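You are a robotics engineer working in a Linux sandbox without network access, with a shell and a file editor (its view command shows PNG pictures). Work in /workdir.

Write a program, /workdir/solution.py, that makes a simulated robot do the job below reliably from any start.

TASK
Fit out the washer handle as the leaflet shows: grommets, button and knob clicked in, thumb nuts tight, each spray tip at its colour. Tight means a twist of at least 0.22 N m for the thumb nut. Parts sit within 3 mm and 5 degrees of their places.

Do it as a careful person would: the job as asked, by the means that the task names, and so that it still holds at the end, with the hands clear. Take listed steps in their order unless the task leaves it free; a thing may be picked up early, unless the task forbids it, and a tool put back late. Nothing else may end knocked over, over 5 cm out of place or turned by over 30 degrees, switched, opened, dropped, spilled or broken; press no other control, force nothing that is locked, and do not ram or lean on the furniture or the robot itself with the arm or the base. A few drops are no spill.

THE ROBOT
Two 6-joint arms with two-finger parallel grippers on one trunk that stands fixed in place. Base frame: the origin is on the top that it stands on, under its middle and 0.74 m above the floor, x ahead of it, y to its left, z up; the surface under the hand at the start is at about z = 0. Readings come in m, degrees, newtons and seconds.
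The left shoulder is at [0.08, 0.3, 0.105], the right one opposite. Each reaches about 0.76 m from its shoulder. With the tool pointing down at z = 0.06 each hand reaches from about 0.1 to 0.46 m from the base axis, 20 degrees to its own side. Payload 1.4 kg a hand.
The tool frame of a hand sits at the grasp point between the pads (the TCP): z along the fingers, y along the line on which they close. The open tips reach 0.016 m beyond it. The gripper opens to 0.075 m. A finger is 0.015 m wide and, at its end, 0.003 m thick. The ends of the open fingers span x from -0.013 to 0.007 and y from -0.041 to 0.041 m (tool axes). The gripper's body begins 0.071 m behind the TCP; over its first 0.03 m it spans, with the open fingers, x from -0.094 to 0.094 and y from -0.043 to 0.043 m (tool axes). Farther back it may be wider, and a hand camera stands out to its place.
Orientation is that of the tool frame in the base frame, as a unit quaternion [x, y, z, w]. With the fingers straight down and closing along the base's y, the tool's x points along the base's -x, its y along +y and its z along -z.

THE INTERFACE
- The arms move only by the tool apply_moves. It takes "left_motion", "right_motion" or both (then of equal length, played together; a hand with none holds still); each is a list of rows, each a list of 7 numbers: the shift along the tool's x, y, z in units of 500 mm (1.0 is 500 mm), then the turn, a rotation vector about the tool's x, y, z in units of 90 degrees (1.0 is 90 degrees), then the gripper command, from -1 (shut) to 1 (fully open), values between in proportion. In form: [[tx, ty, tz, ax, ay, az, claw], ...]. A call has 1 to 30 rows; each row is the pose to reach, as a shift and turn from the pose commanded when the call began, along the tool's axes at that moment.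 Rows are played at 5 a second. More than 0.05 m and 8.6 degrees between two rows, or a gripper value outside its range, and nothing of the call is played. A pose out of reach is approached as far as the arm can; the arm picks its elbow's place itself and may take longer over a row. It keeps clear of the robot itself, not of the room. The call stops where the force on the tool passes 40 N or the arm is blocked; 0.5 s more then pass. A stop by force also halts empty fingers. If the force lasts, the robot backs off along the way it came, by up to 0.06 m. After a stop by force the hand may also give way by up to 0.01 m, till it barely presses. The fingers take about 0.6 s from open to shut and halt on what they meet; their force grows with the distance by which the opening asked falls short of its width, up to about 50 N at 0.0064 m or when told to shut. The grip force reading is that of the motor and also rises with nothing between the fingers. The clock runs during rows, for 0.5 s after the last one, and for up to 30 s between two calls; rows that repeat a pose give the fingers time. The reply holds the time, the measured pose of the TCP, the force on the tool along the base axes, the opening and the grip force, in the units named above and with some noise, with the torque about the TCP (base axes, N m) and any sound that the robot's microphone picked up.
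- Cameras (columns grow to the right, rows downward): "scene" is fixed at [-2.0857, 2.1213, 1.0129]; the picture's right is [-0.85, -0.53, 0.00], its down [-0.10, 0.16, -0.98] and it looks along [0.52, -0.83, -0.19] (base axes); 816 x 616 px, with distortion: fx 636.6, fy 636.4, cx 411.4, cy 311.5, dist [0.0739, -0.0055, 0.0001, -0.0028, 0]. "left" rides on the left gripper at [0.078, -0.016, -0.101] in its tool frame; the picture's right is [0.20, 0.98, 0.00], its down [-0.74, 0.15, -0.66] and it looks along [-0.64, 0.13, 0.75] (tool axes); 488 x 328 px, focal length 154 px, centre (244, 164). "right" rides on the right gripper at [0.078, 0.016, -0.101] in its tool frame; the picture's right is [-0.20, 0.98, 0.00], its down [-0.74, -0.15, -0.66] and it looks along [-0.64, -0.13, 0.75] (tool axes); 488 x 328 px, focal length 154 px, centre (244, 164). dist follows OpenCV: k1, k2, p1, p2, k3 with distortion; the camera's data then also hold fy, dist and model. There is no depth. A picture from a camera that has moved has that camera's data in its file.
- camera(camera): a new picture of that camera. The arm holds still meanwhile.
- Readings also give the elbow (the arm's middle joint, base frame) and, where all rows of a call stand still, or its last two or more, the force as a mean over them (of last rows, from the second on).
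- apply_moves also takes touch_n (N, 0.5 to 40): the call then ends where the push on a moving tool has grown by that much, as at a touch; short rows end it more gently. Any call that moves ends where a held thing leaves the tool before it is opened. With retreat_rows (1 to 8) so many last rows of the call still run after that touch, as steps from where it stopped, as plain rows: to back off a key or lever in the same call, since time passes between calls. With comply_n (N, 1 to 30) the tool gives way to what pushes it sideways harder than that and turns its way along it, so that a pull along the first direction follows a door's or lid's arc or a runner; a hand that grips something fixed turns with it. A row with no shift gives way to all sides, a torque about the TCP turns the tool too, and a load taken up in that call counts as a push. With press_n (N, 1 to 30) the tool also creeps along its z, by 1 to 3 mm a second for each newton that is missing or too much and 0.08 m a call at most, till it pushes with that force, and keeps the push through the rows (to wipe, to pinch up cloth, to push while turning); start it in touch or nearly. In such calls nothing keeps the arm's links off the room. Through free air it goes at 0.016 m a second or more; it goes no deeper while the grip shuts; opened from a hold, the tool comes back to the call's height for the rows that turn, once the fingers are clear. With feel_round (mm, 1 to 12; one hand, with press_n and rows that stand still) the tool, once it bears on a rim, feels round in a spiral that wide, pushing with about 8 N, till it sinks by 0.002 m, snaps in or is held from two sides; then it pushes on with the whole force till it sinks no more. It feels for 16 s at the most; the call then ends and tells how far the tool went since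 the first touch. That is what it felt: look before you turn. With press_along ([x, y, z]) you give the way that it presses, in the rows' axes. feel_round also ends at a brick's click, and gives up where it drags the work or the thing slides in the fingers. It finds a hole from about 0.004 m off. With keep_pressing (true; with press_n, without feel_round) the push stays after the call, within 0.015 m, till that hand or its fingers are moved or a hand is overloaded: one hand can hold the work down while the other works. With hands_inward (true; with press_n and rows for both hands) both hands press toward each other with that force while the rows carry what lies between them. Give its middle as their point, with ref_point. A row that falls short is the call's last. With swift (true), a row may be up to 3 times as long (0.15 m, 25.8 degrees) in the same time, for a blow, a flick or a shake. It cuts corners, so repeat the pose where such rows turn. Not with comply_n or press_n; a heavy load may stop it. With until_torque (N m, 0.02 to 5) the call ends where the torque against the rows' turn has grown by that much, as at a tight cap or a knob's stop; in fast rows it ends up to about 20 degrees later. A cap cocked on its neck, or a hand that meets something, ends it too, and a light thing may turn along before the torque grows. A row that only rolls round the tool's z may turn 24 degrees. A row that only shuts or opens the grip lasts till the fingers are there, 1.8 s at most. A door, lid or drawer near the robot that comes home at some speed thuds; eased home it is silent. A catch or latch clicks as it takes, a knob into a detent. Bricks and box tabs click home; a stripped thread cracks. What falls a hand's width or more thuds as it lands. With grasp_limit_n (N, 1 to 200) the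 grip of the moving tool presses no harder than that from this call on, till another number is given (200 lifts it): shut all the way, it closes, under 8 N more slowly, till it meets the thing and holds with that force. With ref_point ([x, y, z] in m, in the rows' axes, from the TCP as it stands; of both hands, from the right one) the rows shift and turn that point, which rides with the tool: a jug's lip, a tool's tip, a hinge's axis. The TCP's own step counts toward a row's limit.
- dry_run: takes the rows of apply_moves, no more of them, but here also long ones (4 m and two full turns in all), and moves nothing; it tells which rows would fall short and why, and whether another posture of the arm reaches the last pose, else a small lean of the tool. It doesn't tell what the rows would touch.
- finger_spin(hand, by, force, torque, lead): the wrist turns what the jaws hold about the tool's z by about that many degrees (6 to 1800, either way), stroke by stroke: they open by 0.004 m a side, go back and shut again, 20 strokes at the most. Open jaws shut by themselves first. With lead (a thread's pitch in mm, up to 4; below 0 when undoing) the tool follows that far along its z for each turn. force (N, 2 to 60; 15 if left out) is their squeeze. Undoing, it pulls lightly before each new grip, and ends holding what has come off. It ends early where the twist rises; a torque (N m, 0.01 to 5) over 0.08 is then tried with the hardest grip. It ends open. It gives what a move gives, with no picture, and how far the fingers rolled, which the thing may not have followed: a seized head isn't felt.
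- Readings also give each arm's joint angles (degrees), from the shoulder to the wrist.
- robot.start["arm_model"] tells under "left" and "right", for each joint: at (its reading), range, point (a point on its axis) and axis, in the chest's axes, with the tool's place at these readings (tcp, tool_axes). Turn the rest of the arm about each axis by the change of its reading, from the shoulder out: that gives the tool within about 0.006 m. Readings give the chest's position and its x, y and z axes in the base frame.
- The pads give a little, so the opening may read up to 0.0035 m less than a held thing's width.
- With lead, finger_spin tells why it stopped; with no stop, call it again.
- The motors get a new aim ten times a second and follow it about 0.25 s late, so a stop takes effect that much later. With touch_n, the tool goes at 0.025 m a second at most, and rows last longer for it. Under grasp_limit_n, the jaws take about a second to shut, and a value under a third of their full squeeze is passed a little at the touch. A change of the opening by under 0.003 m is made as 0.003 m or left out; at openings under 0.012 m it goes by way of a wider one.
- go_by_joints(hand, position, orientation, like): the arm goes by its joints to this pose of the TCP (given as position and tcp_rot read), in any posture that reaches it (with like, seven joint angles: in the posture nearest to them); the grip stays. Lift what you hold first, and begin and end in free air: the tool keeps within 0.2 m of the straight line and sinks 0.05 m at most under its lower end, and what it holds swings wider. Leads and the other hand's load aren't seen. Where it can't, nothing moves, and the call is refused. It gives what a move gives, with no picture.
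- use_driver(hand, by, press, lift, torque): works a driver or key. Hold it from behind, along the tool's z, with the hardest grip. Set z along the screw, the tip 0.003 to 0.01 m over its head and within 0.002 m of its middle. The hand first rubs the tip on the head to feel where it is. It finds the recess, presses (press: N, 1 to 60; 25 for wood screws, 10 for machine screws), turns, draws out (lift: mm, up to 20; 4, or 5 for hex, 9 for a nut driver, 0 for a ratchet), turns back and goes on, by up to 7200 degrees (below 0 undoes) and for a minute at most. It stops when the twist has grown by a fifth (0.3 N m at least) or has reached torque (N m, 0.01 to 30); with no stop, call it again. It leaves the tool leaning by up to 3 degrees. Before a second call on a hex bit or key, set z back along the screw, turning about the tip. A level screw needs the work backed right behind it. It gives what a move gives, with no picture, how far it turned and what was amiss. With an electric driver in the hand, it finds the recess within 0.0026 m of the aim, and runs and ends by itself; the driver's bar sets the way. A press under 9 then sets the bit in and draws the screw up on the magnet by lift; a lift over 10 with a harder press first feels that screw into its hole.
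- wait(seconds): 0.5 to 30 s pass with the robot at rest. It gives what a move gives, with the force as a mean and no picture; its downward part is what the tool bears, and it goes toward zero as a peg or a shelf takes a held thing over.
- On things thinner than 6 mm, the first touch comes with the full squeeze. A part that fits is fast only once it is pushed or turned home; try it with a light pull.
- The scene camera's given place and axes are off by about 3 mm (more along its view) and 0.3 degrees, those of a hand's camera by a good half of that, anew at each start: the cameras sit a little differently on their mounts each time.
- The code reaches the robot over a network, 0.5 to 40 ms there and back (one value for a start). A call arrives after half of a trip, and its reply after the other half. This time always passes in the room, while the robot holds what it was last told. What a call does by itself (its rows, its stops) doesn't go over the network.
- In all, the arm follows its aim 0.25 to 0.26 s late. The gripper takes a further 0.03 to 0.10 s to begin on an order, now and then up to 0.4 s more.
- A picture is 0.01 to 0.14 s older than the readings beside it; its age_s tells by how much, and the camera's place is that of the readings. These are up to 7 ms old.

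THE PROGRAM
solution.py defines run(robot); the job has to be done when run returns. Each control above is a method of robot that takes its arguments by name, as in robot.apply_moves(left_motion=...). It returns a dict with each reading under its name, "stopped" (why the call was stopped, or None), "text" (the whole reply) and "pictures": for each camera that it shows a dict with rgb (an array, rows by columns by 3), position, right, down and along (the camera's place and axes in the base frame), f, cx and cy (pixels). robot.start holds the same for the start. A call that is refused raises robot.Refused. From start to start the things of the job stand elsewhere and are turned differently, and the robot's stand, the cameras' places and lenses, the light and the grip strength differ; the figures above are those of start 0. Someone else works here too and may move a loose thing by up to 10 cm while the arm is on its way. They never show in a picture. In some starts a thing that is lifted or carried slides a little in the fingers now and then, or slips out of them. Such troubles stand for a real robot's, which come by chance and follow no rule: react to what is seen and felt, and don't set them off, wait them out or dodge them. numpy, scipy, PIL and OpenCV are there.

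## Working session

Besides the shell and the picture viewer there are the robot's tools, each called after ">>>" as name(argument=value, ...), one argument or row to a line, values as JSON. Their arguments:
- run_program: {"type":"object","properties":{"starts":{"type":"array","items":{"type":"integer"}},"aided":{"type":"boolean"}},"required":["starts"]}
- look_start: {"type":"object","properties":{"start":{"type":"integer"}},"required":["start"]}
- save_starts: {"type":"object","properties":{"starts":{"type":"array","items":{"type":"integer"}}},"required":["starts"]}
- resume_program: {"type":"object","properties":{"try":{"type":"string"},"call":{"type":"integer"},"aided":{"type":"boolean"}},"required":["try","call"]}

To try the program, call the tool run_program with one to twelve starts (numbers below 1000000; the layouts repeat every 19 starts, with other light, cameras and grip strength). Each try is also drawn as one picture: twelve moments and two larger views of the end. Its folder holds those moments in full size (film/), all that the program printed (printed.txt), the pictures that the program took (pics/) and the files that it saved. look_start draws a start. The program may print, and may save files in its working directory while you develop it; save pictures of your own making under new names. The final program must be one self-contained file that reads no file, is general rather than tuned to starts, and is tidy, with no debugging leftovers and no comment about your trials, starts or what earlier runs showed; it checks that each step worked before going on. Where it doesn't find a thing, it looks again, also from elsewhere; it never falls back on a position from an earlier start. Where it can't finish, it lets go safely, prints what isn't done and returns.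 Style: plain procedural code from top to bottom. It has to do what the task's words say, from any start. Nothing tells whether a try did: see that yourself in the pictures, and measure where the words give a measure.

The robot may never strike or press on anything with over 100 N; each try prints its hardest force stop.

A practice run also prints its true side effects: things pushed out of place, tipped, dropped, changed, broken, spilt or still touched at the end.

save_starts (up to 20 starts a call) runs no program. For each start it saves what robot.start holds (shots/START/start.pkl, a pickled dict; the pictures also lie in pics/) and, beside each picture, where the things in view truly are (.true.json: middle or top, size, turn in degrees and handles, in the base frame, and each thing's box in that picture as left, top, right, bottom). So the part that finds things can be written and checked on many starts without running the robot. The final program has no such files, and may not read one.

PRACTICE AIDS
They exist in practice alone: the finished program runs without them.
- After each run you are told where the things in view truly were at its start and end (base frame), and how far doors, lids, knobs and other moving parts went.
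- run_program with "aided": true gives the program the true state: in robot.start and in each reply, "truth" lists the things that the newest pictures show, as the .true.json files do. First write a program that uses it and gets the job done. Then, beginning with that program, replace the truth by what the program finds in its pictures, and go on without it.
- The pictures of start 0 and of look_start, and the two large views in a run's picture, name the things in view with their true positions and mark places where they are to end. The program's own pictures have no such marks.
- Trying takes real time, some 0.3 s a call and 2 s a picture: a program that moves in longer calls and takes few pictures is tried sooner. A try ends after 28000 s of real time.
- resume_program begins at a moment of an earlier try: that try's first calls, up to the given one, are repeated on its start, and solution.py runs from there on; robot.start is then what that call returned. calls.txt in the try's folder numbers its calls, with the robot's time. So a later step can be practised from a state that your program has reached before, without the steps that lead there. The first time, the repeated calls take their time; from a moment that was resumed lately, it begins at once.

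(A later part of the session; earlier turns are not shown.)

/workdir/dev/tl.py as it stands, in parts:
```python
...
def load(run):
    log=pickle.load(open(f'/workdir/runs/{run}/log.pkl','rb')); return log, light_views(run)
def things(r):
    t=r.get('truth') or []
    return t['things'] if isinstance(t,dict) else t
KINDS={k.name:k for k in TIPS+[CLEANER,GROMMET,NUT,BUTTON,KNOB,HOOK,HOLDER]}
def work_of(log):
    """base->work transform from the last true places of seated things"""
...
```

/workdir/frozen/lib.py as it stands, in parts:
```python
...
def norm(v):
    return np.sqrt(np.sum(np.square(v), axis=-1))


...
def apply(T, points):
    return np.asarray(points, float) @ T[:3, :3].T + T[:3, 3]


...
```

```bash
cd /workdir; cat src/p7_work.py
```

```text
# ---------------------------------------------------------------- keeping track of the loose parts

# Regions of the bench, each as x from, x to, y from, y to.
BESIDE_HANDLE = [(-0.23, 0.25, 0.2, 0.53), (-0.23, 0.25, -0.51, -0.2)]
ROUND_HANDLE = [(-0.25, 0.22, -0.2, 0.2)]
OUTSKIRTS = [(-0.33, 0.33, 0.53, 0.66), (-0.33, 0.2, -0.66, -0.51), (-0.33, -0.23, -0.53, 0.53), (0.25, 0.33, 0.2, 0.53)]


def drift_in(views):
    """The shift and turn on the bench by which the work frame would fit the panel, as pictures show it."""
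    leeway = np.diag(np.array([0.004, 0.004, 1.5 * DEG]) ** 2)
    H, g = np.linalg.inv(leeway), np.zeros(3)
    for view in views:
        expected, J = view.pose, np.eye(6)[:, [0, 1, 5]]
        J[:3, 2] = cross(UP, expected[:3, 3])
        weight, hits, share = fit_camera(view, expected, view.doubt + J @ leeway @ J.T, (14, 9, 6, 4, 3, 2, 1.5), PANEL_EDGES)
        if hits > 60 and share > 0.5:
            weight = weight @ np.linalg.inv(np.eye(6) + view.doubt @ weight)
            H, g = H + J.T @ weight @ J, g + J.T @ weight @ step_between(expected, view.pose)
    x, y, angle = np.linalg.solve(H, g)
    return frame([x, y, 0], rot_z(angle))


def realign():
    """The handle lies loose on its board. Measure how far it has been pushed, and move the work frame with it."""
    job.shaken, views = False, []
    for middle in (0.06, 0, -0.06):
        marks = np.array([(x, middle + y, PANEL_Z) for x in (-0.04, LABEL_X, 0.06) for y in (-0.05, 0, 0.05)])
        _, arm, pose = best_view(job.arms, marks, lambda arm, poses, seen: np.minimum(seen, 1).sum(1), (0.14, 0.2))
        if pose is not None and use(arm) and travel(arm, pose):
            views.append(snapshot(arm))
    drift = drift_in(views)
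    note("realign", len(views), drift[:2, 3] * 1e3, "%.2f" % (drift[1, 0] / DEG), end=True)
    job.board = drift @ job.board
    for arm in job.arms:
        for model in (arm.model, arm.mean):
            base = drift @ base_frame(model)
            model[BASE] = np.r_[base[:3, 3], turn_of(base[:3, :3])]
        arm.sightings = [(q, lag, torque, drift @ seen, weight) for q, lag, torque, seen, weight in arm.sightings]
        arm.fix = np.eye(4)
    for part in job.parts:
        if part.pose is not None and not in_seat(part):
            part.pose = drift @ part.pose


def lose(part):
    part.last, part.pose, part.fitted = middle_of(part), None, False


def refit(part, views):
    """Fit a loose part to new pictures, starting from where it was."""
    spread = STANDING if tilt_of(part.pose) < 3 * DEG else LYING * [0.6, 0.6, 0.4, 0.4, 0.4, 0.5]
    return fit_part(views, part.kind, part.pose, spread, FIXTURE + others_of(part))


def take_stock(regions, first_views=()):
    """Look over some regions, forget the parts that are gone from their places and find the missing ones."""
    job.unexplored = [box(*region, 0, 0.075) for region in regions]
    views = [*first_views] + [view for region in regions for view in survey(spots_in(region[:2], region[2:]))]
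    job.unexplored = []
    if first_views:
        balance_colours(views)
    for part in job.parts:
        near = part.pose is not None and not part.fitted and views_of(middle_of(part), part.kind.radius, views)
        if near and not in_seat(part):
            fit = refit(part, near)
            if fit.seen > 30 and fit.share < 0.3:
                lose(part)
    find_parts(views, regions)
    note("stock", len(views), "missing", [part.kind.name for part in job.parts if part.pose is None], end=True)


def search_near(place):
    x, y = np.clip(place[:2], [-0.2, -0.55], [0.15, 0.55])
    take_stock([(x - 0.125, x + 0.125, y - 0.125, y + 0.125)])


def close_views(place, radius):
    """Two pictures of a place from close by and from different sides."""
    targets, views = place + circle(0, 0, 0, radius, 1)[::2, :3], []

    def merit(arm, poses, seen):
        ways = unit((poses @ arm.mount)[:, :3, 3] - place)
        apart = [norm(ways - unit(view.pose[:3, 3] - place)) / 0.8 for view in views]
        return seen.mean(1) * (seen > 0).mean(1) * np.min(apart + [np.ones(len(ways))], 0)

    for _ in range(4):
        view = len(views) < 2 and look_from(*best_view(job.arms, targets, merit, (0.12, 0.2))[1:])
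        views += [view] if view else []
    return views


def examine(part):
    """Make sure from close by how a loose part lies. Its "sure" counts the looks in a row that agree on that."""
    place, kind = middle_of(part), part.kind
    views, covers = close_views(place, kind.radius), FIXTURE + others_of(part)
    part.sure += 1
    if views:
        fits = [identify(views, [kind], place, 0.012, covers, 0.8)] + [refit(part, views)] * (kind is not KNOB)
        fit = max(filter(None, fits), key=lambda fit: fit.rank, default=None)
        note("examine", kind.name, *(["%.2f" % fit.share, middle_of(fit) * 1e3, "t%.0f" % (tilt_of(fit.pose) / DEG)] if fit else []), view=views[-1], tag="exam", fit=fit and (kind.name, fit.pose), end=True)
        if fit and fit.share > 0.42:
            part.pose, part.sure = fit.pose, part.sure if norm(middle_of(fit) - place) < 0.002 else 1
        else:
            lose(part)


# ---------------------------------------------------------------- picking up and setting down

# How far a part may be from where it is thought to be: when just gripped, when carried, and after a slip.
GRIPPED = np.r_[0.0015, 0.0015, 0.0004, [2.5 * DEG] * 3]
CARRIED = np.r_[0.0004, 0.0004, 0.0008, [1 * DEG] * 3]
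SLID = np.r_[0.0004, 0.0004, 0.002, [1.5 * DEG] * 3]
SWUNG = np.r_[0.0004, 0.0004, 0.002, [4.5 * DEG] * 3]
# A grommet stays round only in a very light grip.
RUBBER_OPENING = 0.0234
# Where to aim in turn until a part enters: away from the camera and across its view.
ENTRY_SEARCH = np.array([(-0.3, 0), (-1.3, 0), (0.7, 0), (-0.4, 0.9), (-0.4, -0.9), (-2.2, 0), (1.6, 0), (0, 0)]) / 1000


def held_pose(arm):
    return tool_pose(arm) @ arm.grip


def fit_held(view, kind, tool, grip, covers, swings):
    """Fit a held part to a picture. Where it doesn't sit as it did, try the ways in which it may have slipped."""
    fits = [fit_part([view], kind, tool @ grip, CARRIED, covers)]
    moved = norm(middle_of(fits[0]) - apply(tool @ grip, kind.middle)) > 0.0015
    for pitch, slide in itertools.product(swings, (-0.003, 0.003, -0.007)):
        if pitch == 0 and moved or max(fit.share for fit in fits) < (0.35 if pitch else 0.55):
            swing = frame([0, 0, 0.011], rot_y(pitch * DEG)) @ frame([0, 0, -0.011])
            start = shifted(tool @ swing @ grip, slide * UP)
            fits.append(fit_part([view], kind, start, SWUNG if pitch else SLID, covers))
            fits[-1].rank -= (0.02 if moved else 0.12) + 0.012 * abs(pitch)
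    return max(fits, key=lambda fit: fit.rank)


def see_in_hand(arm, free=True):
    """Take a picture and measure how the held part sits between the pads. Gives whether it is there.

    Unless the part hangs free, the arm is bent and too little of the part shows to tell that it has swung.
    """
    if arm.held is None:
        return False
    part, view = arm.held, look(arm, free)
    tool = tool_pose(arm)
    fit = fit_held(view, part.kind, tool, arm.first_grip, FIXTURE + others_of(part), (0, -14, 14) if free else (0,))
    slip = step_between(tool @ arm.first_grip @ frame(part.kind.middle), fit.pose @ frame(part.kind.middle))
    slipped = norm(slip[:3]) > 0.002 or norm(slip[3:]) > 6 * DEG
    note("hand %.2f" % fit.share, *[slip[:3] * 1e3, "%.0f" % (norm(slip[3:]) / DEG)] * int(slipped or norm(slip[:3]) > 0.0006), *["SLIP"] * int(slipped), view=view, tag="hand", fit=(part.kind.name, fit.pose))
    if fit.share > 0.3:
        arm.grip = inverse(tool) @ fit.pose
        arm.first_grip = arm.grip if slipped and fit.share > 0.5 else arm.first_grip
    elif part.kind is GROMMET:
        # The jaws stand where they were told to, so only the picture tells that a grommet is gone.
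        note("GONE")
        part.last = tool[:3, 3] if part.last is None else part.last
        let_go(arm)
    return arm.held is not None


def jaws(arm, opening):
    """Set the jaws with the arm relaxed, so that it neither drags the part nor jumps when it lets go."""
    play(arm, [arm.q] * 2, opening)


def back_off(arm, rise=0.04):
    return move_straight(arm, above(arm, tool_pose(arm), rise))


def let_go(arm):
    arm.held = None
    play(arm, [arm.q] * 2)
    set_grip(arm, arm.width + SPARE_WIDTH + 0.002)
    back_off(arm)


def pick_up(part, move):
    """Look at a part once more from close by, grip it and lift it. Gives whether it is in the hand."""
    arm, kind = move.arm, part.kind
    arm.failures.append(move.tool)
    if not use(arm) or not travel(arm, above(arm, move.tool, 0.04), move.width + SPARE_WIDTH + 0.003):
        note("NO WAY to pick")
        return False
    view = look(arm)
    fit = refit(part, [view])
    note("pick", kind.name, arm.name, "%.1f" % move.cost, "lean%.0f" % (np.arccos(-move.tool[2, 2]) / DEG), "%.2f" % fit.share, (middle_of(fit) - middle_of(part)) * 1e3, view=view, tag="pick", fit=(kind.name, fit.pose))
    if fit.share < 0.4 and fit.seen > 20 and part.sure < 2:
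        examine(part)
        return False
    if fit.share < 0.4 and norm(middle_of(fit) - middle_of(part)) > 0.003:
        fit.pose = part.pose
    turned = fit.pose[:3, :3] @ part.pose[:3, :3].T if kind.turns else aligning(part.pose[:3, 2], fit.pose[:3, 2])
    tool = frame(middle_of(fit), turned) @ frame(-middle_of(part)) @ move.tool
    part.pose = fit.pose
    if approach(arm, tool):
        settle(arm, tool, tries=8)
    miss = step_between(tool, tool_pose(arm))[:3]
    there = norm(miss[:2]) < 0.004 and -0.0045 < miss[2] < 0.0025
    note("e", miss * 1e3)
    if there:
        jaws(arm, RUBBER_OPENING if kind is GROMMET else 0.0)
        note("w%.1f" % (arm.width * 1e3))
    if not there or abs(arm.width - move.width) > 0.006:
        set_grip(arm, move.width + SPARE_WIDTH)
        back_off(arm)
        part.sure = 0
        return False
    view = look(arm, False)
    grip = inverse(tool_pose(arm)) @ tool @ move.grip
    grip = shifted(grip, [0, (apply(move.grip, kind.centre) - apply(grip, kind.centre))[1], 0])
    fit = fit_part([view], kind, tool_pose(arm) @ grip, GRIPPED, FIXTURE + others_of(part))
    note("grip %.2f" % fit.share, (middle_of(fit) - apply(tool_pose(arm) @ grip, kind.middle)) * 1e3, view=view, tag="grip", fit=(kind.name, fit.pose))
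    if kind.turns == 1 and fit.share < 0.4 and part.regrips < 2:
        # A bracket has turned in the closing jaws.
        part.regrips, part.sure = part.regrips + 1, 0
        let_go(arm)
        return False
    arm.grip = arm.first_grip = inverse(tool_pose(arm)) @ fit.pose if fit.share > 0.4 else grip
    arm.held, part.origin, part.pose, part.last = part, part.pose, None, None
    back_off(arm, 0.035)
    if kind is GROMMET and not see_in_hand(arm):
        part.pose, part.last, part.sure = part.origin, None, 0
    if arm.held:
        arm.failures.pop()
    return arm.held is part


def lower(arm, point, height):
    """Bring a point of the tool to a height with the shoulder alone, so that nothing else slips."""
    return adjust(arm, touchdown(arm, point, height)[0] - arm.q)


def needs_new_grip(arm):
    """Whether a nut sits so near the pads' edge that it could swivel on its stud, which no picture would tell."""
    part = arm.held
    ahead, _, out = apply(arm.grip, 0.0115 * UP)
    poor = part.kind is NUT and part.regrips < 2 and (ahead > 0.0038 or out > 0.013)
    part.regrips += poor
    note(*["REGRIP %.1f %.1f" % (ahead * 1e3, out * 1e3)] * int(poor))
    return poor


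def enter(arm, seat, depth):
    """Line the held part up over its hole or post and lower it until it has entered."""
    kind, entry = arm.held.kind, shifted(seat, depth * UP)
    keyed = kind.turns == 1
    enough = 0.0025 if kind is GROMMET else 0.0033 if keyed or kind is NUT else 0.0048
    if not travel(arm, poses_of(arm, [over(arm, entry @ inverse(arm.grip), 0.01)])[0]):
        note("NO WAY to enter")
        return False
    searched, unsettled = 0, 0
    while searched < len(ENTRY_SEARCH) and unsettled < 5 and see_in_hand(arm) and not needs_new_grip(arm):
        sight = entry[:3, 3] - (tool_pose(arm) @ arm.mount)[:3, 3]
        away, across = ENTRY_SEARCH[searched] - [0.0004 * (kind in TIPS), 0]
        aim = shifted(entry, rot_z(np.arctan2(sight[1], sight[0])) @ [away, across, 0])
        off = settle(arm, aim @ inverse(arm.grip), arm.grip[:3, 3], 0.007, 0.0003, 0.003, 2 * DEG, 0.5 * DEG * keyed, 8)
        if off > 0.001:
            note("OFF %.1f" % (off * 1e3))
            unsettled += 1
            if unsettled % 2 == 0:
                back_off(arm, 0.006)
            continue
        lower(arm, arm.grip[:3, 3], entry[2, 3] - 2.3 * enough)
        see_in_hand(arm, False)
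        note("enter", (held_pose(arm)[:3, 3] - entry[:3, 3]) * 1e3, "t%.1f" % (tilt_of(held_pose(arm)) / DEG))
        if kind is not GROMMET and arm.held and 0.0008 < entry[2, 3] - held_pose(arm)[2, 3] < enough:
            play(arm, [pushing(arm, shifted(tool_pose(arm), -0.002 * UP), 6, entry[:3, 3])] * 2)
            see_in_hand(arm, False)
            note("urged", (held_pose(arm)[:3, 3] - entry[:3, 3]) * 1e3)
        if not arm.held or held_pose(arm)[2, 3] < entry[2, 3] - enough:
            return arm.held is not None
        searched += 1
        lower(arm, arm.grip[:3, 3], entry[2, 3] + 0.008)
    job.shaken = True
    return False


def set_down(arm, options):
    """Let the held part go in the handiest of some stopovers. Gives whether that worked."""
    part = arm.held
    poses = np.array([turns_at(part.kind, option.pose) for option in options])
    costs = reach_table(arm, part, shifted_up(poses.reshape(-1, 4, 4), 0.002), False)[1].reshape(poses.shape[:2])
    k, n = np.unravel_index(np.argmin(costs + [[option.cost] for option in options]), costs.shape)
    option, pose = options[k], poses[k, n]
    note("down", *option.state[:2] if option.state else "O", pose[:3, 3] * 1e3, "t%.0f" % (tilt_of(pose) / DEG), "%.1f" % costs[k, n])
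    if not np.isfinite(costs[k, n]):
        return False
    if option.depth:
        there = enter(arm, pose, option.depth)
    else:
        there = travel(arm, shifted(pose, 0.025 * UP) @ inverse(arm.grip))
        see_in_hand(arm)
    if not there or not arm.held:
        arm.failures.append(pose @ inverse(arm.grip))
        return False
    approach(arm, pose @ inverse(arm.grip))
    if held_pose(arm)[2, 3] > pose[2, 3] + 0.0015:
        lower(arm, arm.grip[:3, 3], pose[2, 3])
    let_go(arm)
    part.pose, part.sure = option.rest @ inverse(option.pose) @ pose, int(option.cost == 0 and tilt_of(pose) < DEG)
    return True


def put_aside(arm):
    """Free the hand of its part: at a stopover, where the part came from, or else as it hangs."""
    for attempt in range(5):
        if arm.held:
            kind, origin = arm.held.kind, shifted(arm.held.origin, 0.002 * UP)
            options = [option for option in stopovers(arm.held, origin)
                       if option.rest[2, 2] > -0.9 and not (attempt and option.depth)]
            for option in options:
                option.cost += 6 * (option.rest[2, 2] < 0.9)
            options += [Record(pose=T, rest=T, depth=0.0, cost=8.0, state=None) for T in pick_poses(kind, origin)]
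            for spot, heading, pitch in itertools.product(stations(arm.held), range(0, 360, 30), (0, 20)):
                T = standing_at(kind, spot, tool_axes(heading * DEG, pitch * DEG) @ arm.grip[:3, :3])
                options.append(Record(pose=T, rest=T, depth=0.0, cost=14.0, state=None))
            set_down(arm, options)
    if arm.held:
        part = arm.held
        move_straight(arm, shifted(tool_pose(arm), (drop_height(apply(held_pose(arm), part.kind.skin)) + 0.001) * UP))
        part.last = held_pose(arm)[:3, 3]
        let_go(arm)


# ---------------------------------------------------------------- fitting

CLICKING = [GROMMET, BUTTON, KNOB]
NUT_TRAVEL = 0.006


def entry_depth(part):
    """How far a part still has to sink when it first meets its hole or its post."""
    kind = part.kind
    if kind.turns == 1 or kind is NUT:
        return PANEL_Z + 0.021 - part.seat[2, 3]
    return 0.011 if kind is KNOB else 0.016 if kind in TIPS else PANEL_Z - part.seat[2, 3]


def in_seat(part):
    """Whether a part stands in its hole or on its post, if not yet all the way down."""
    off = part.pose[:3, 3] - part.seat[:3, 3]
    turned = part.kind.turns == 1 and part.pose[0, 0] < np.cos(5 * DEG)
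    return norm(off[:2]) < 0.003 and off[2] < entry_depth(part) - 0.0015 and tilt_of(part.pose) < 9 * DEG and not turned


def stack_of(part):
    """The parts that share a part's place on the panel, from the bottom up."""
    return [other for other in job.parts if norm((other.seat - part.seat)[:2, 3]) < 0.001]


def cocked_fit(part, views, covers):
    """The best fit of a part that has caught askew in the mouth of its hole."""
    middle = apply(part.seat, part.kind.middle + entry_depth(part) / 2 * UP)
    starts = [frame(middle, rot_z(way * DEG) @ rot_y(tilt * DEG)) @ frame(-part.kind.middle)
              for tilt in (25, 60) for way in range(0, 360, 60)]
    return max((fit_part(views, part.kind, start, LYING * [0.5, 0.5, 1, 1, 1, 1], covers) for start in starts),
               key=lambda fit: fit.share)


def see_in_seat(part, views):
    """Fit a part to pictures of its seat. Gives how far above the seat it is, or None if it isn't in it."""
    if not views:
        return None
    slack = 0.0007 if part.kind.turns == 1 else 0.00025
    spread, covers = np.r_[slack, slack, 0.003, 2 * DEG, 2 * DEG, 15 * DEG], FIXTURE + others_of(part)
    starts = [shifted(part.seat, rise * UP) for rise in np.arange(0, entry_depth(part) + 0.002, 0.004)]
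    starts += [start @ frame([0, 0, 0], rot_z(30 * DEG)) for start in starts if part.kind is NUT]
    fit = max((fit_part(views, part.kind, start, spread, covers) for start in starts), key=lambda fit: fit.share)
    if part.kind in CLICKING and not part.clicked and fit.share < 0.68:
        cocked = cocked_fit(part, views, covers)
        if cocked.share > max(fit.share + 0.1, 0.5) and tilt_of(cocked.pose) > 12 * DEG:
            fit, part.pose = cocked, cocked.pose
    rise = fit.pose[2, 3] - part.seat[2, 3]
    note("seen%d %.2f" % (len(views), fit.share), (fit.pose[:3, 3] - part.seat[:3, 3]) * 1e3, "t%.0f" % (tilt_of(fit.pose) / DEG), view=views[0], tag="done", fit=(part.kind.name, fit.pose))
    if fit.share < 0.33 or rise < -0.003 or not in_seat(Record(kind=part.kind, pose=fit.pose, seat=part.seat)):
        return None
    part.pose = fit.pose
    return rise


def check_seat(part, views, limit=0.0018):
    """As see_in_seat, but with a second look from elsewhere unless the part shows to be down to the limit."""
    rise = see_in_seat(part, views)
    if rise is None or rise > limit:
        rise = see_in_seat(part, close_views(apply(part.seat, part.kind.middle), part.kind.radius))
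    return rise


def press(arm, part, tool, point, forces):
    """Push down harder and harder, or until the part snaps home, then ease off."""
    for force in forces:
        if part.clicked or not play(arm, [pushing(arm, tool, force, point)] * 2):
            break
        note("%d:%.1f" % (force, (tool_pose(arm)[2, 3] - tool[2, 3]) * 1e3))
        if force == forces[0]:
            tool = shifted(tool, np.clip(tool_pose(arm)[2, 3] - tool[2, 3], -0.003, 0.008) * UP)
    play(arm, [joints_for(arm, tool)] * 2)


def insert(arm):
    """Put the held part into its seat, press it and let it go. Gives whether it went in."""
    part, kind = arm.held, arm.held.kind
    costs = seat_costs(arm, part, False)
    seat = seat_poses(part)[costs.argmin()]
    if not np.isfinite(costs.min()) or not enter(arm, seat, entry_depth(part)):
        arm.failures.append(seat @ inverse(arm.grip))
        note("NOT ENTERED %.1f" % costs.min())
        return False
    seat = shifted(seat, (NUT_TRAVEL if kind is NUT else 0.002 if kind is GROMMET else 0) * UP)
    forces = (4, 9, 13, 17) if kind is KNOB else (4, 8) if kind in TIPS else (2,) if kind is GROMMET else (4,)
    for twist in np.array([0, 1.5, -1.5, 3, -3, 5, -5]) * DEG:
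        tool = seat @ frame([0, 0, 0], rot_z(twist)) @ inverse(arm.grip)
        if twist:
            move_straight(arm, shifted(tool, 0.013 * UP), 0.004)
            settle(arm, shifted(tool, 0.013 * UP), arm.grip[:3, 3], across=0.001, height=0.003, yaw=0.4 * DEG)
        move_straight(arm, tool, 0.004)
        press(arm, part, tool, apply(held_pose(arm), kind.centre), forces)
        if kind.turns != 1 or not see_in_hand(arm, False) or apply(held_pose(arm), [0.03, 0, 0])[2] < seat[2, 3] + 0.004:
            break
    part.pose, part.last = seat, None
    let_go(arm)
    return True


def push_home(part):
    """Press a part down in its seat with the fingertips, by way of the part that stands in it if there is one."""
    upper = [other for other in stack_of(part) if other.pose is not None and in_seat(other)][-1]
    top, rise = apply(upper.seat, upper.kind.height * UP), max(part.pose[2, 3] - part.seat[2, 3], 0)
    turns = [tool_axes(heading * DEG, pitch * DEG) for heading in range(0, 360, 15) for pitch in (-12, 0, 12, 24, 36)]
    tools = np.array([frame(top + 0.008 * UP - axes @ [0.0005, 0, 0.008], axes) for axes in turns])
    width = 0.015 if upper.kind is GROMMET else 0.004
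    costs = np.array([tool_costs(arm, tools, np.full(len(tools), width - SPARE_WIDTH), surroundings(arm, upper), True)
                      + arm.parked for arm in job.arms])
    side, k = np.unravel_index(costs.argmin(), costs.shape)
    arm, tool = job.arms[side], tools[k]
    arm.failures.append(tool)
    if np.isfinite(costs.min()) and use(arm) and travel(arm, shifted(tool, (0.014 + rise) * UP), width):
        look(arm)
        if settle(arm, tool, (0, 0, FINGER_END), 0.01 + rise, 0.0008, 0.004) < 0.003:
            lower(arm, (0, 0, 0), tool[2, 3])
            note("push")
            press(arm, part, tool, top, (5, 11, 16, 20, 24, 28)[:5 + part.pushes] if part.kind in CLICKING else (4, 8, 12))
        back_off(arm)
    part.pushes += 1
    if part.clicked:
        arm.failures.pop()


# ---------------------------------------------------------------- turning a thumb nut

NUT_OPENING, THREAD_PITCH, FREE_TURNS, TIGHT_TWIST = 0.046, 0.001, 5.1, 0.38


def turning_tool(part, heading, rise):
    """The tool on a nut, leaning so that the wrist stands over the stud and the fingers clear the bracket."""
    axes = tool_axes(heading, np.arctan2(*-HAND_LINK[::2]))
    return frame(part.seat[:3, 3] + (rise + 0.012) * UP - axes @ [0, 0, 0.011], axes)


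def plan_strokes(part):
    """The arm, the heading at which each stroke begins and the stroke's length, a multiple of the nut's lobes."""
    headings, plans = np.arange(0, -480, -10) * DEG, []
    tools = np.array([turning_tool(part, heading, 0.0) for heading in headings])
    for arm in job.arms:
        solids = surroundings(arm, part)
        costs = tool_costs(arm, tools, np.full(len(tools), NUT_OPENING - SPARE_WIDTH), solids, True) + arm.parked
        costs[room(arm, tools, NUT_OPENING, solids, tips=0.006) < 0.006] = np.inf
        plans += [(costs[k:k + count + 1].max() + 18 / count, arm, headings[k], count * 10 * DEG)
                  for k in range(36) for count in (6, 12)]
    return min(plans, key=lambda plan: plan[0])


def twist_of(arm):
    """The clockwise twist that the wrist puts on what it holds, from how far it trails its aim."""
    return (-step_between(chain(arm.side, arm.q)[2], chain(arm.side, arm.aim)[2])[5] - 0.9 * DEG) * STIFFNESS[5]


def stroke(arm, part, heading, length, rise, twists):
    """Turn the held nut clockwise, in smaller steps as it nears its seat and once it bites.

    Gives by how much the twist has grown over that of the free nut, or None if the arm was stopped.
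    """
    angle, free, grown = 0.0, np.median(twists) if len(twists) > 5 else 0.0, [0.0, 0.0]
    stride = length if part.turned + length < FREE_TURNS * 2 * np.pi else 20 * DEG
    while angle < length - 1e-6 and min(grown[-2:]) < TIGHT_TWIST:
        step = min(stride if grown[-1] < 0.14 else 4 * DEG, length - angle)
        angles = np.linspace(angle, angle + step, 2 + int(step / (7.6 * DEG)))[1:]
        part.turned += step
        if not follow(arm, [turning_tool(part, heading - a, rise) for a in angles]):
            return None
        twists.append(twist_of(arm))
        angle, grown = angle + step, grown + [twists[-1] - free]
    note("%.2f" % grown[-1])
    return min(grown[-2:])


def tighten(part):
    """Run a nut down its stud, stroke by stroke. Gives whether it came tight."""
    cost, arm, heading, length = plan_strokes(part)
    rise, twist, twists = max(NUT_TRAVEL - THREAD_PITCH * part.turned / (2 * np.pi), 0), None, []
    note("strokes", arm.name, "%.1f %.0f %.0f" % (cost, heading / DEG, length / DEG))
    start = turning_tool(part, heading, rise)
    if np.isfinite(cost) and use(arm) and travel(arm, shifted(start, 0.03 * UP), NUT_OPENING):
        look(arm)
        approach(arm, start)
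        for count in range(int(9 * 2 * np.pi / length)):
            if settle(arm, turning_tool(part, heading, rise), across=0.003, height=0.003) > 0.005:
                break
            jaws(arm, 0.0)
            twist = stroke(arm, part, heading, length, rise, twists) if arm.width > 0.026 else None
            jaws(arm, NUT_OPENING)
            if twist is None or twist >= TIGHT_TWIST:
                break
            if count % 4 == 3:
                look(arm, False)
            rise = max(rise - THREAD_PITCH * length / (2 * np.pi), 0)
            if not follow(arm, [turning_tool(part, heading - a, rise) for a in np.arange(length, -1e-6, -7.5 * DEG)[1:]]):
                break
        back_off(arm)
        job.shaken = True
        note("free %.2f" % np.median(twists or [0]))
    if twist is None or twist < TIGHT_TWIST:
        arm.failures.append(turning_tool(part, heading - length / 2, 0.0))
        return False
    return True
```

```bash
cd /workdir; grep -n "cleaner" runs/033_start97/notes.txt | head -30; ls runs/033_start97; ls runs/033_start97/pics | tail -5; ls dev; sed -n 1,140p src/p2_scene.py
```

```text
64:#961 v190 pick tip cleaner right 2.4 lean0 0.81 [0.6 0.6 -0.0] e [-0.8 -0.4 0.3] w0.0
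65:#967 v192 examine tip cleaner 0.48 [204.7 -248.4 17.9] t128
66:#977 v196 NO PLAN tip cleaner stock 4 missing []
67:#977 v196 NO PLAN tip cleaner == tip cleaner False 1533
68:#986 v200 NO PLAN tip cleaner stock 4 missing []
69:#986 v200 NO PLAN tip cleaner == tip cleaner False 1551
71:#1006 v209 NO PLAN tip cleaner stock 4 missing []
72:#1006 v209 NO PLAN tip cleaner == tip cleaner False 1587
74:#1027 v217 NO PLAN tip cleaner stock 4 missing []
75:#1027 v217 NO PLAN tip cleaner == tip cleaner False 1628
calls.txt
film
film.png
light_views.pkl
log.pkl
notes.txt
pics
printed.txt
solution.py
985_right.png
988_right.json
988_right.png
991_right.json
991_right.png
__pycache__
_e.py
aid.py
b1.py
ba.pkl
ba.py
ba2.pkl
ba2.py
ba3.py
base0.py
bias.py
cm.py
col.py
d2.py
data.py
dd.py
dr.py
dr2.py
e1.py
e10.py
e11.py
e12.py
e2.py
e20.py
e21.py
e3.py
e4.py
e5.py
e6.py
e7.py
e8.py
e9.py
ed.py
err.py
es.py
fm.py
fm2.py
fr.py
fr2.py
fr3.py
fr4.py
fr5.py
full.py
gs.py
harness.py
hd.py
k1.py
kin0.py
lint.py
ov.py
pf.py
pf2.py
pf3.py
pv.py
r10.py
r2.py
r3.py
r4.py
r5.py
r6.py
r7.py
r8.py
r9.py
rect.py
rm.py
rm2.py
rm3.py
rm4.py
rm5.py
rm6.py
rp.py
rw.py
rw2.py
shape.py
shape2.py
show.py
shp.py
studs.py
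su.py
sw.py
t1.py
t17.py
t2.py
t3.py
t4.py
tc.py
tdry.py
tdry2.py
te.py
tf.py
th.py
ti.py
tl.py
tm.py
tp.py
tq.py
trace.py
ts.py
u2.py
ua.py
# ---------------------------------------------------------------- shapes and their edges


def box(x0, x1, y0, y1, z0, z1, paint=None, pose=None):
    return Record(kind="box", low=np.array([x0, y0, z0]), high=np.array([x1, y1, z1]), paint=paint, pose=pose)


def drum(radius, z0, z1, paint=None, x=0.0, y=0.0, bore=0.0, pose=None):
    return Record(kind="drum", low=np.array([x - radius, y - radius, z0]), high=np.array([x + radius, y + radius, z1]),
                  at=np.array([x, y]), radius=radius, bore=bore, paint=paint, pose=pose)


def placed(solids, T):
    return [Record(**{**vars(solid), "pose": T if solid.pose is None else T @ solid.pose}) for solid in solids]


def distance_to(solid, points):
    """How far points lie outside a solid; negative inside it."""
    if solid.pose is not None:
        points = (points - solid.pose[:3, 3]) @ solid.pose[:3, :3]
    out = np.maximum(solid.low - points, points - solid.high)
    if solid.kind == "drum":
        out = np.stack([norm(points[..., :2] - solid.at) - solid.radius, out[..., 2]], -1)
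    return norm(np.maximum(out, 0)) + np.minimum(out.max(-1), 0)


def segment(a, b, gap):
    """Points along an edge, each with the edge's direction."""
    a, b = np.array(a, float), np.array(b, float)
    count = max(1, int(norm(b - a) / gap))
    along = (np.arange(count)[:, None] + 0.5) / count
    return np.hstack([a + along * (b - a), np.tile(unit(b - a), (count, 1))])


def circle(x, y, z, radius, gap):
    t = np.linspace(0, 2 * np.pi, max(8, int(6.3 * radius / gap)), endpoint=False)
    return np.c_[x + radius * np.cos(t), y + radius * np.sin(t), z + 0 * t, -np.sin(t), np.cos(t), 0 * t]


def rectangle(x0, x1, y0, y1, z, gap, inset=0.0):
    corners = np.array([[x0, y0, z], [x1, y0, z], [x1, y1, z], [x0, y1, z], [x0, y0, z]])
    return np.vstack([segment(a + unit(b - a) * inset, b - unit(b - a) * inset, gap)
                      for a, b in zip(corners, corners[1:])])


def with_contrast(edges, contrast=(0, 0, 0)):
    """Add how the colour changes from outside to inside an outline; zeros where that is not known."""
    return np.hstack([edges, np.tile(unit(np.array(contrast, float)), (len(edges), 1))])


def ray_spans(solid, starts, ways, shrink=0.0):
    """Where rays enter and leave a solid, in multiples of their ways; a miss enters after it leaves."""
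    if solid.pose is not None:
        starts, ways = (starts - solid.pose[:3, 3]) @ solid.pose[:3, :3], ways @ solid.pose[:3, :3]
    ways = ways + 1e-12
    axes = slice(0, 3) if solid.kind == "box" else slice(2, 3)
    a = (solid.low[axes] + shrink - starts[..., axes]) / ways[..., axes]
    b = (solid.high[axes] - shrink - starts[..., axes]) / ways[..., axes]
    enter, leave = np.minimum(a, b).max(-1), np.maximum(a, b).min(-1)
    if solid.kind == "box":
        return enter, leave
    x, y, dx, dy = starts[..., 0] - solid.at[0], starts[..., 1] - solid.at[1], ways[..., 0], ways[..., 1]
    dd, along, off = dx * dx + dy * dy, x * dx + y * dy, x * x + y * y
    square = along * along - dd * (off - (solid.radius - shrink) ** 2)
    root = np.sqrt(np.maximum(square, 0))
    enter = np.maximum((-along - root) / dd, enter)
    leave = np.where(square > 0, np.minimum((root - along) / dd, leave), enter - 1)
    if solid.bore:
        root = np.sqrt(np.maximum(along * along - dd * (off - (solid.bore + shrink) ** 2), 0))
        inner, outer = (-along - root) / dd, (root - along) / dd
        enter, leave = (np.where((enter > inner) & (enter < outer), outer, enter),
                        np.where((leave > inner) & (leave < outer), inner, leave))
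    return enter, leave


def hidden(points, eye, solids, shrink=0.0002):
    covered = np.zeros(len(points), bool)
    for solid in solids:
        enter, leave = ray_spans(solid, points, eye - points, shrink)
        covered |= (leave > np.maximum(enter, 0)) & (enter < 1)
    return covered


# ---------------------------------------------------------------- the handle on its board

BOARD_Z, RACK_Z, PANEL_Z = 0.012, 0.032, 0.0462
TIP_COLOURS = ["red", "yellow", "green", "white", "blue"]
TIP_HOLES = [np.array([0.06, 0.1 - 0.05 * k]) for k in range(5)]
BUTTON_HOLE, SPINDLE, CLEANER_HOLE = np.array([-0.04, 0.065]), np.array([-0.04, 0.0]), np.array([-0.04, -0.065])
STUD_X, PIN_X, STUD_Y = -0.06, -0.03, 0.145
RACK_HOLES = [np.array([-0.105 + 0.05 * k, -0.34]) for k in range(5)]
LABEL_X = 0.0334

BOARD = box(-0.1366, 0.1766, -0.4266, 0.4266, 0, BOARD_Z)
BOARD_RIM = box(-0.14, 0.18, -0.43, 0.43, 0, 0.01)
RACK = box(-0.125, 0.165, -0.355, -0.325, BOARD_Z, RACK_Z)
PANEL = box(-0.09, 0.09, -0.19, 0.19, PANEL_Z - 0.004, PANEL_Z)
TUBES = [box(-0.12, 0.15, s * 0.19 - 0.016, s * 0.19 + 0.016, BOARD_Z, 0.04) for s in (-1, 1)]
TUBES.append(box(0.133, 0.167, -0.19, 0.19, BOARD_Z, 0.04))
FIXTURE = [BOARD, BOARD_RIM, RACK, PANEL] + TUBES
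BENCH = box(-1, 1, -2, 2, -0.2, 0)
POSTS = [drum(0.003, PANEL_Z, PANEL_Z + height, x=x, y=y) for height, x, y in
         [(0.021, STUD_X, STUD_Y), (0.021, STUD_X, -STUD_Y), (0.009, PIN_X, STUD_Y), (0.009, PIN_X, -STUD_Y),
          (0.012, *SPINDLE)]]
# The leaflet and the washing behind the board.
BACKDROP = [box(0, 0.2, -0.22, 0.22, -0.1, 0.33, pose=frame([0.198, 0, 0], rot_y(36 * DEG))),
            box(0.205, 0.42, -0.51, -0.25, 0, 0.07), box(0.24, 0.42, -0.51, -0.25, 0, 0.145)]

LABEL_COLOURS = np.array([(180, 35, 35), (220, 185, 30), (50, 140, 60), (200, 200, 200), (50, 80, 180)])
PANEL_EDGES = np.vstack(
    [with_contrast(rectangle(-0.09, 0.09, -0.19, 0.19, PANEL_Z, 0.008, 0.004), (-1, -1, -1)),
     with_contrast(circle(*BUTTON_HOLE, PANEL_Z, 0.0102, 0.003)),
     with_contrast(circle(*CLEANER_HOLE, PANEL_Z, 0.0033, 0.002), (-1, -1, -1))]
    + [with_contrast(circle(*hole, PANEL_Z, 0.0095, 0.004)) for hole in TIP_HOLES]
    + [with_contrast(rectangle(LABEL_X - 0.0079, LABEL_X + 0.0079, y - 0.0201, y + 0.0201, PANEL_Z + 0.0005,
                               0.003, 0.003), colour - 62) for (_, y), colour in zip(TIP_HOLES, LABEL_COLOURS)])
BOARD_EDGES = np.vstack(
    [with_contrast(rectangle(-0.1363, 0.1766, -0.4265, 0.4265, BOARD_Z, 0.01, 0.004), (-0.5, 0.25, 1)),
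     with_contrast(rectangle(-0.14, 0.18, -0.43, 0.43, 0.01, 0.01, 0.004), (1, 0.3, -0.5)),
     with_contrast(rectangle(-0.125, 0.165, -0.355, -0.325, RACK_Z, 0.008, 0.002))]
    + [with_contrast(circle(*hole, RACK_Z, 0.006, 0.004)) for hole in RACK_HOLES])


def board_edges():
    """The board's edges in the work frame, which moves with the handle."""
    return np.c_[apply(job.board, BOARD_EDGES[:, :3]), BOARD_EDGES[:, 3:]]


def rack_holes():
    return apply(job.board, np.c_[RACK_HOLES, [RACK_Z] * len(RACK_HOLES)])[:, :2]


# ---------------------------------------------------------------- pictures

POSE_NOISE = np.diag(np.r_[[0.0006] * 3, [0.15 * DEG] * 3] ** 2)


def project(view, points):
    local = (points - view.pose[:3, 3]) @ view.pose[:3, :3]
    return local[..., :2] / np.maximum(local[..., 2:], 1e-3) * view.f + view.centre, local[..., 2]
```

```bash
cd /workdir; cat dev/rp.py; cat dev/tl.py; sed -n 955,980p runs/033_start97/calls.txt | cut -c1-220; ls runs/033_start97/pics | sed -n '1,2000p' | awk -F_ '$1>=925 && $1<=985' | grep png | tr '\n' ' '
```

```text
import sys,glob,cv2,numpy as np
# rp.py RUN n,n,...: raw pictures of an unaided try, turned upright
run=sys.argv[1]; ims=[]
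for n in sys.argv[2].split(','):
    for f in sorted(glob.glob(f'/workdir/runs/{run}/pics/{int(n):03d}_*.png')):
        im=cv2.imread(f)
        if 'scene' in f: im=cv2.resize(im,(488,328))
        else: im=im[::-1,::-1].copy()
        im=(255*(im/255)**0.7).astype('u1')
        cv2.putText(im,f.split('/')[-1][:-4],(4,16),0,0.55,(0,255,255),1); ims.append(im)
c=3
while len(ims)%c: ims.append(np.zeros_like(ims[0]))
cv2.imwrite('/tmp/m.png',np.vstack([np.hstack(ims[i:i+c]) for i in range(0,len(ims),c)]))
from harness import *; library(globals())
import sys
def load(run):
    log=pickle.load(open(f'/workdir/runs/{run}/log.pkl','rb')); return log, light_views(run)
def things(r):
    t=r.get('truth') or []
    return t['things'] if isinstance(t,dict) else t
KINDS={k.name:k for k in TIPS+[CLEANER,GROMMET,NUT,BUTTON,KNOB,HOOK,HOLDER]}
def work_of(log):
    """base->work transform from the last true places of seated things"""
    P=[];H=None
    for n,k,r in log[::-1]:
        for t in things(r):
            if t['name']=='washer handle' and H is None: H=t
        if H: break
    R=rot_z(-(H['yaw']+90)*DEG); T=frame([0.024,0,0],R)@frame(-np.array([*H['centre'][:2],0]))
    seats=[apply(p.seat,p.kind.middle) for p in make_parts() if p.kind.turns!=1]; A=[];B=[]; got=set()
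    for n,k,r in log[::-1][:400]:
        for t in things(r):
            p=apply(T,t['centre']); j=np.argmin(norm(seats-p))
            if norm(seats[j]-p)<0.0035 and (j,tuple(t['centre'])) not in got: got.add((j,tuple(t['centre']))); A.append(p); B.append(seats[j])
    A,B=np.array(A),np.array(B); a=A-A.mean(0); b=B-B.mean(0); ang=np.arctan2(np.sum(a[:,0]*b[:,1]-a[:,1]*b[:,0]),np.sum(a[:,:2]*b[:,:2]))
    return frame(B.mean(0)*[1,1,0],rot_z(ang))@frame(-A.mean(0)*[1,1,0])@T
def true_near(log,call,W,name,at,limit=0.03):
    c=[t for t in things(log[call][2]) if t['name'] in name]
    t=min(c,key=lambda t:norm(apply(W,t['centre'])-at),default=None)
    return (apply(W,t['centre']),t['tilt']) if t and norm(apply(W,t['centre'])-at)<limit else (None,None)
def note(*a,**k): pass
job.left,job.right=job.arms=make_arm('left',1),make_arm('right',-1); job.unexplored=[]; job.picture_size=(328,488)
def revive(v):
    loaded(v); arm=job.arms[v.name=='right']; job.focal=v.f; arm.white=v.white; arm.model[MOUNT]=step_between(arm.mount,v.mount)
    v.arm=arm; v.free=free_of_hand(arm,v.width); v.maps=None
    v.known=[Record(kind=KINDS[n],pose=T) for n,T in v.parts if T is not None]; v.covers=solids_of(v.known)
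    return v
def patch(v,c,radius,img=None,n=170):
    p,d=project(v,c); r=max(int((radius*1.25+0.012)*v.f/d),12); x,y=np.rint(p).astype(int); s=n/(2*r)
    M=np.array([[-s,0,n/2+s*x],[0,-s,n/2+s*y]],float); im=cv2.warpAffine(v.image if img is None else img,M,(n,n),flags=cv2.INTER_CUBIC)
    if img is None: im=(255*(np.clip(im[...,::-1],0,255)/255)**0.65)
    else: im=np.dstack([im]*3)
    return im.astype('u1').copy(),lambda P:(P@M[:,:2].T+M[:,2]-0.5).round().astype(int)
def merit_tile(v,k,T,covers):
    im,pix=patch(v,apply(T,k.middle),k.radius); f=trace(v,k,T,covers,0.001)
    if f:
        for p,m in zip(pix(f.pixels),f.merit): dots(im,[p],(0,255,0) if m>0.4 else (0,200,255) if m>0.1 else (0,0,255))
    return im
job.board=np.eye(4)
955 1492.2 s camera
956 1494.0 s apply_moves
957 1495.2 s apply_moves
958 1496.1 s apply_moves
959 1497.7 s apply_moves
960 1499.0 s apply_moves
961 1503.9 s apply_moves
962 1508.0 s apply_moves
963 1508.1 s camera
964 1512.7 s apply_moves
965 1515.9 s apply_moves
966 1515.9 s camera
967 1521.3 s apply_moves
968 1522.2 s apply_moves
969 1522.3 s camera
970 1525.1 s apply_moves
971 1525.1 s camera
972 1529.7 s apply_moves
973 1530.9 s apply_moves
974 1530.9 s camera
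975 1533.3 s apply_moves
976 1533.3 s camera
977 1538.5 s apply_moves
978 1538.6 s camera
979 1542.8 s apply_moves
980 1542.9 s camera
929_right.png 932_right.png 936_right.png 944_right.png 946_right.png 954_right.png 957_right.png 960_right.png 963_right.png 973_right.png 975_right.png 983_right.png 985_right.png 
```

```bash
cd /workdir; python dev/rp.py 033_start97 944,946,954,957,960,963,973,975,983; cd dev; cat > _e.py <<'E'
from tl import *
log,views=load('033_start97')
W=work_of(log)
last=None
for i,(n,k,r) in enumerate(log):
    for t in things(r):
        if 'cleaner' in t['name']:
            p=apply(W,t['centre'])*1e3
            if last is None or norm(p-last)>0.5:
                print(i,n,p.round(1),t.get('tilt'),t.get('yaw'),t.get('size')); last=p
for t in things(log[-1][2])+things(log[0][2]):
    if t['name'] not in KINDS: print(t['name'],(apply(W,t['centre'])*1e3).round(),t.get('size'),t.get('yaw'))
E
python _e.py
```

```text
0 start [ 198.5 -238.6   21. ] 0 -26.0 [0.015, 0.015, 0.042]
956 apply_moves [ 210.5 -249.6    8. ] 90 126.0 [0.015, 0.015, 0.042]
957 apply_moves [ 209.5 -249.6    8. ] 90 126.0 [0.015, 0.015, 0.042]
washer handle [23.  0. 37.] [0.414, 0.287, 0.061] -90.0
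spray tip [ 60. 101.  55.] [0.021, 0.021, 0.034] 176.0
spray tip [61. 50. 55.] [0.021, 0.021, 0.034] -41.0
spray tip [59. -0. 55.] [0.021, 0.021, 0.034] 39.0
spray tip [ 60. -50.  55.] [0.021, 0.021, 0.034] 144.0
washer handle [25. -3. 37.] [0.414, 0.287, 0.061] -90.0
spray tip [   9. -386.   29.] [0.021, 0.021, 0.034] 120.0
spray tip [  98. -342.   33.] [0.021, 0.021, 0.034] -90.0
spray tip [  81. -385.   29.] [0.021, 0.021, 0.034] 90.0
orange t-shirt [ 304. -375.   46.] None None
handle board [21. -3. 16.] [0.86, 0.32, 0.032] -90.0
```

View /tmp/m.png

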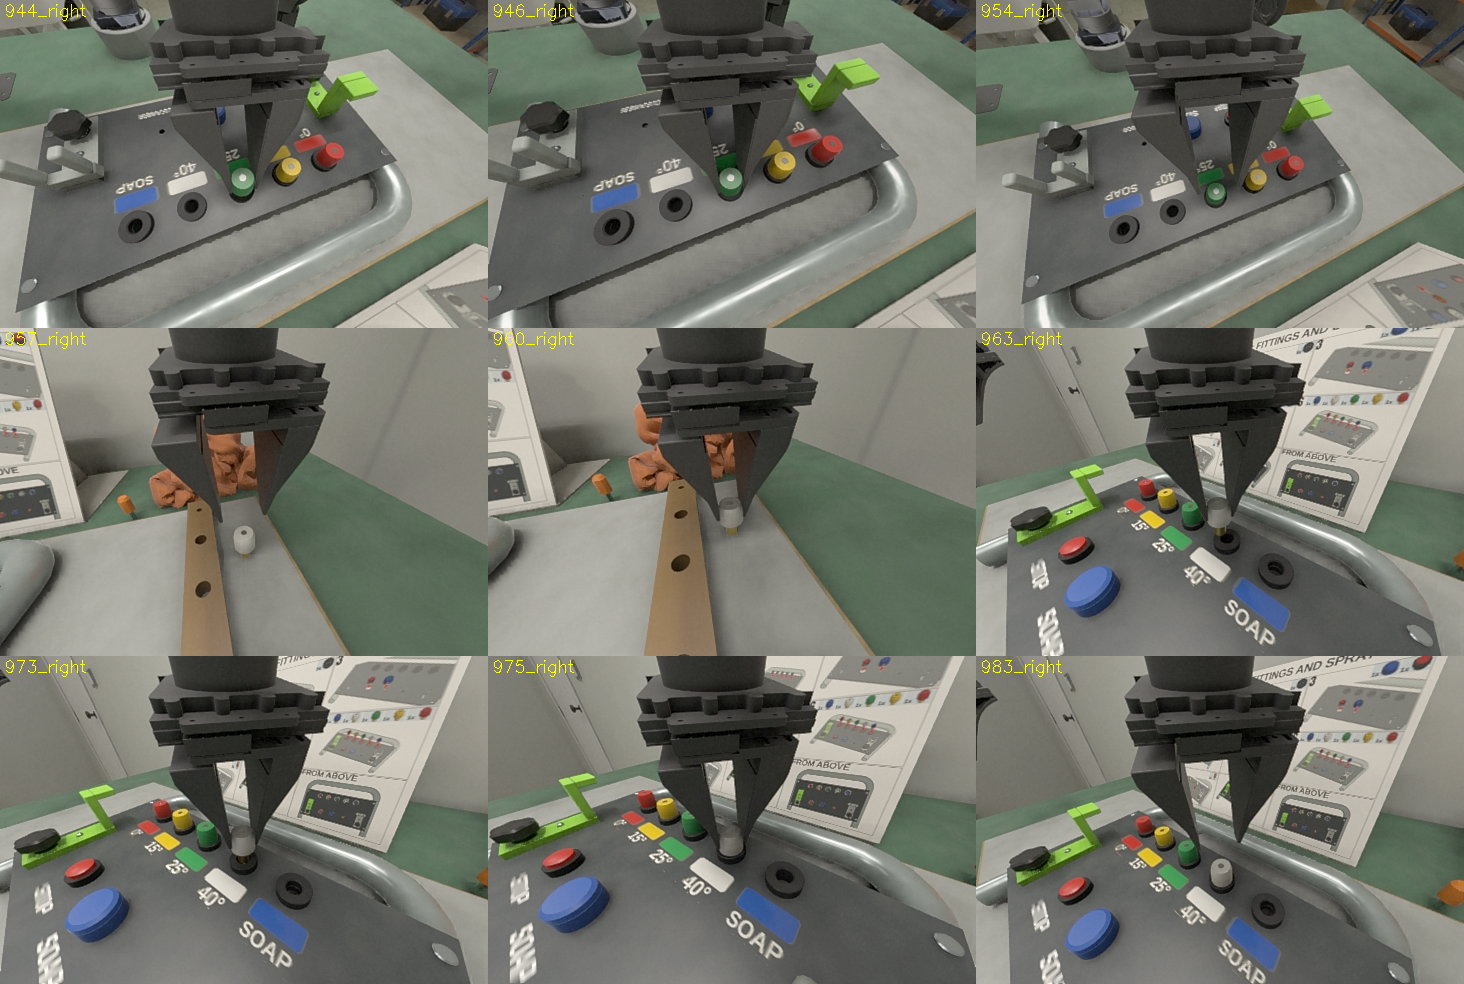

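```bash
cd /workdir; ls runs/033_start97/pics | grep png | sort -n | tail -42 | tr '\n' ' '; cat dev/pv.py; sed -n 945,962p runs/033_start97/calls.txt | cut -c1-200
```

```text
960_right.png 963_right.png 973_right.png 975_right.png 983_right.png 985_right.png 988_right.png 991_right.png 1001_right.png 1009_right.png 1014_right.png 1022_right.png 1025_right.png 1028_right.png 1030_right.png 1033_right.png 1035_right.png 1037_right.png 1039_right.png 1041_right.png 1044_right.png 1046_right.png 1048_right.png 1051_right.png 1053_right.png 1055_right.png 1058_right.png 1060_right.png 1062_right.png 1065_right.png 1068_right.png 1070_right.png 1073_right.png 1076_right.png 1078_right.png 1080_right.png 1082_right.png 1086_left.png 1089_left.png 1091_left.png 1093_left.png 1095_left.png from harness import *
import glob,re
def pics(run):
    F=[f for f in glob.glob(f'/workdir/runs/{run}/pics/*t.png')]
    return sorted(F,key=lambda f:(int(os.path.basename(f).split('_')[0]),f))[2:]
if __name__=='__main__':
    ims=[];L=[]
    for a in sys.argv[1:]:
        run,r=a.split(':'); lo,hi=map(int,r.split('-')); F=pics(run)
        for k in range(lo,hi+1):
            im=cv2.imread(F[k])[::-1,::-1]; im=im[40:220,124:364]; im=(255*(im/255)**0.6).astype('u1')
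            ims.append(cv2.resize(im,None,fx=1.6,fy=1.6,interpolation=cv2.INTER_CUBIC)); L.append(f'{run[-1]} v{k}')
    mont(ims,'/tmp/m.png',4,labels=L)
945 1480.8 s apply_moves
946 1481.8 s apply_moves
947 1482.7 s apply_moves
948 1483.7 s apply_moves
949 1484.8 s apply_moves
950 1486.2 s apply_moves
951 1486.2 s camera
952 1487.3 s go_by_joints
953 1488.3 s apply_moves
954 1492.2 s apply_moves
955 1492.2 s camera
956 1494.0 s apply_moves
957 1495.2 s apply_moves
958 1496.1 s apply_moves
959 1497.7 s apply_moves
960 1499.0 s apply_moves
961 1503.9 s apply_moves
962 1508.0 s apply_moves
```

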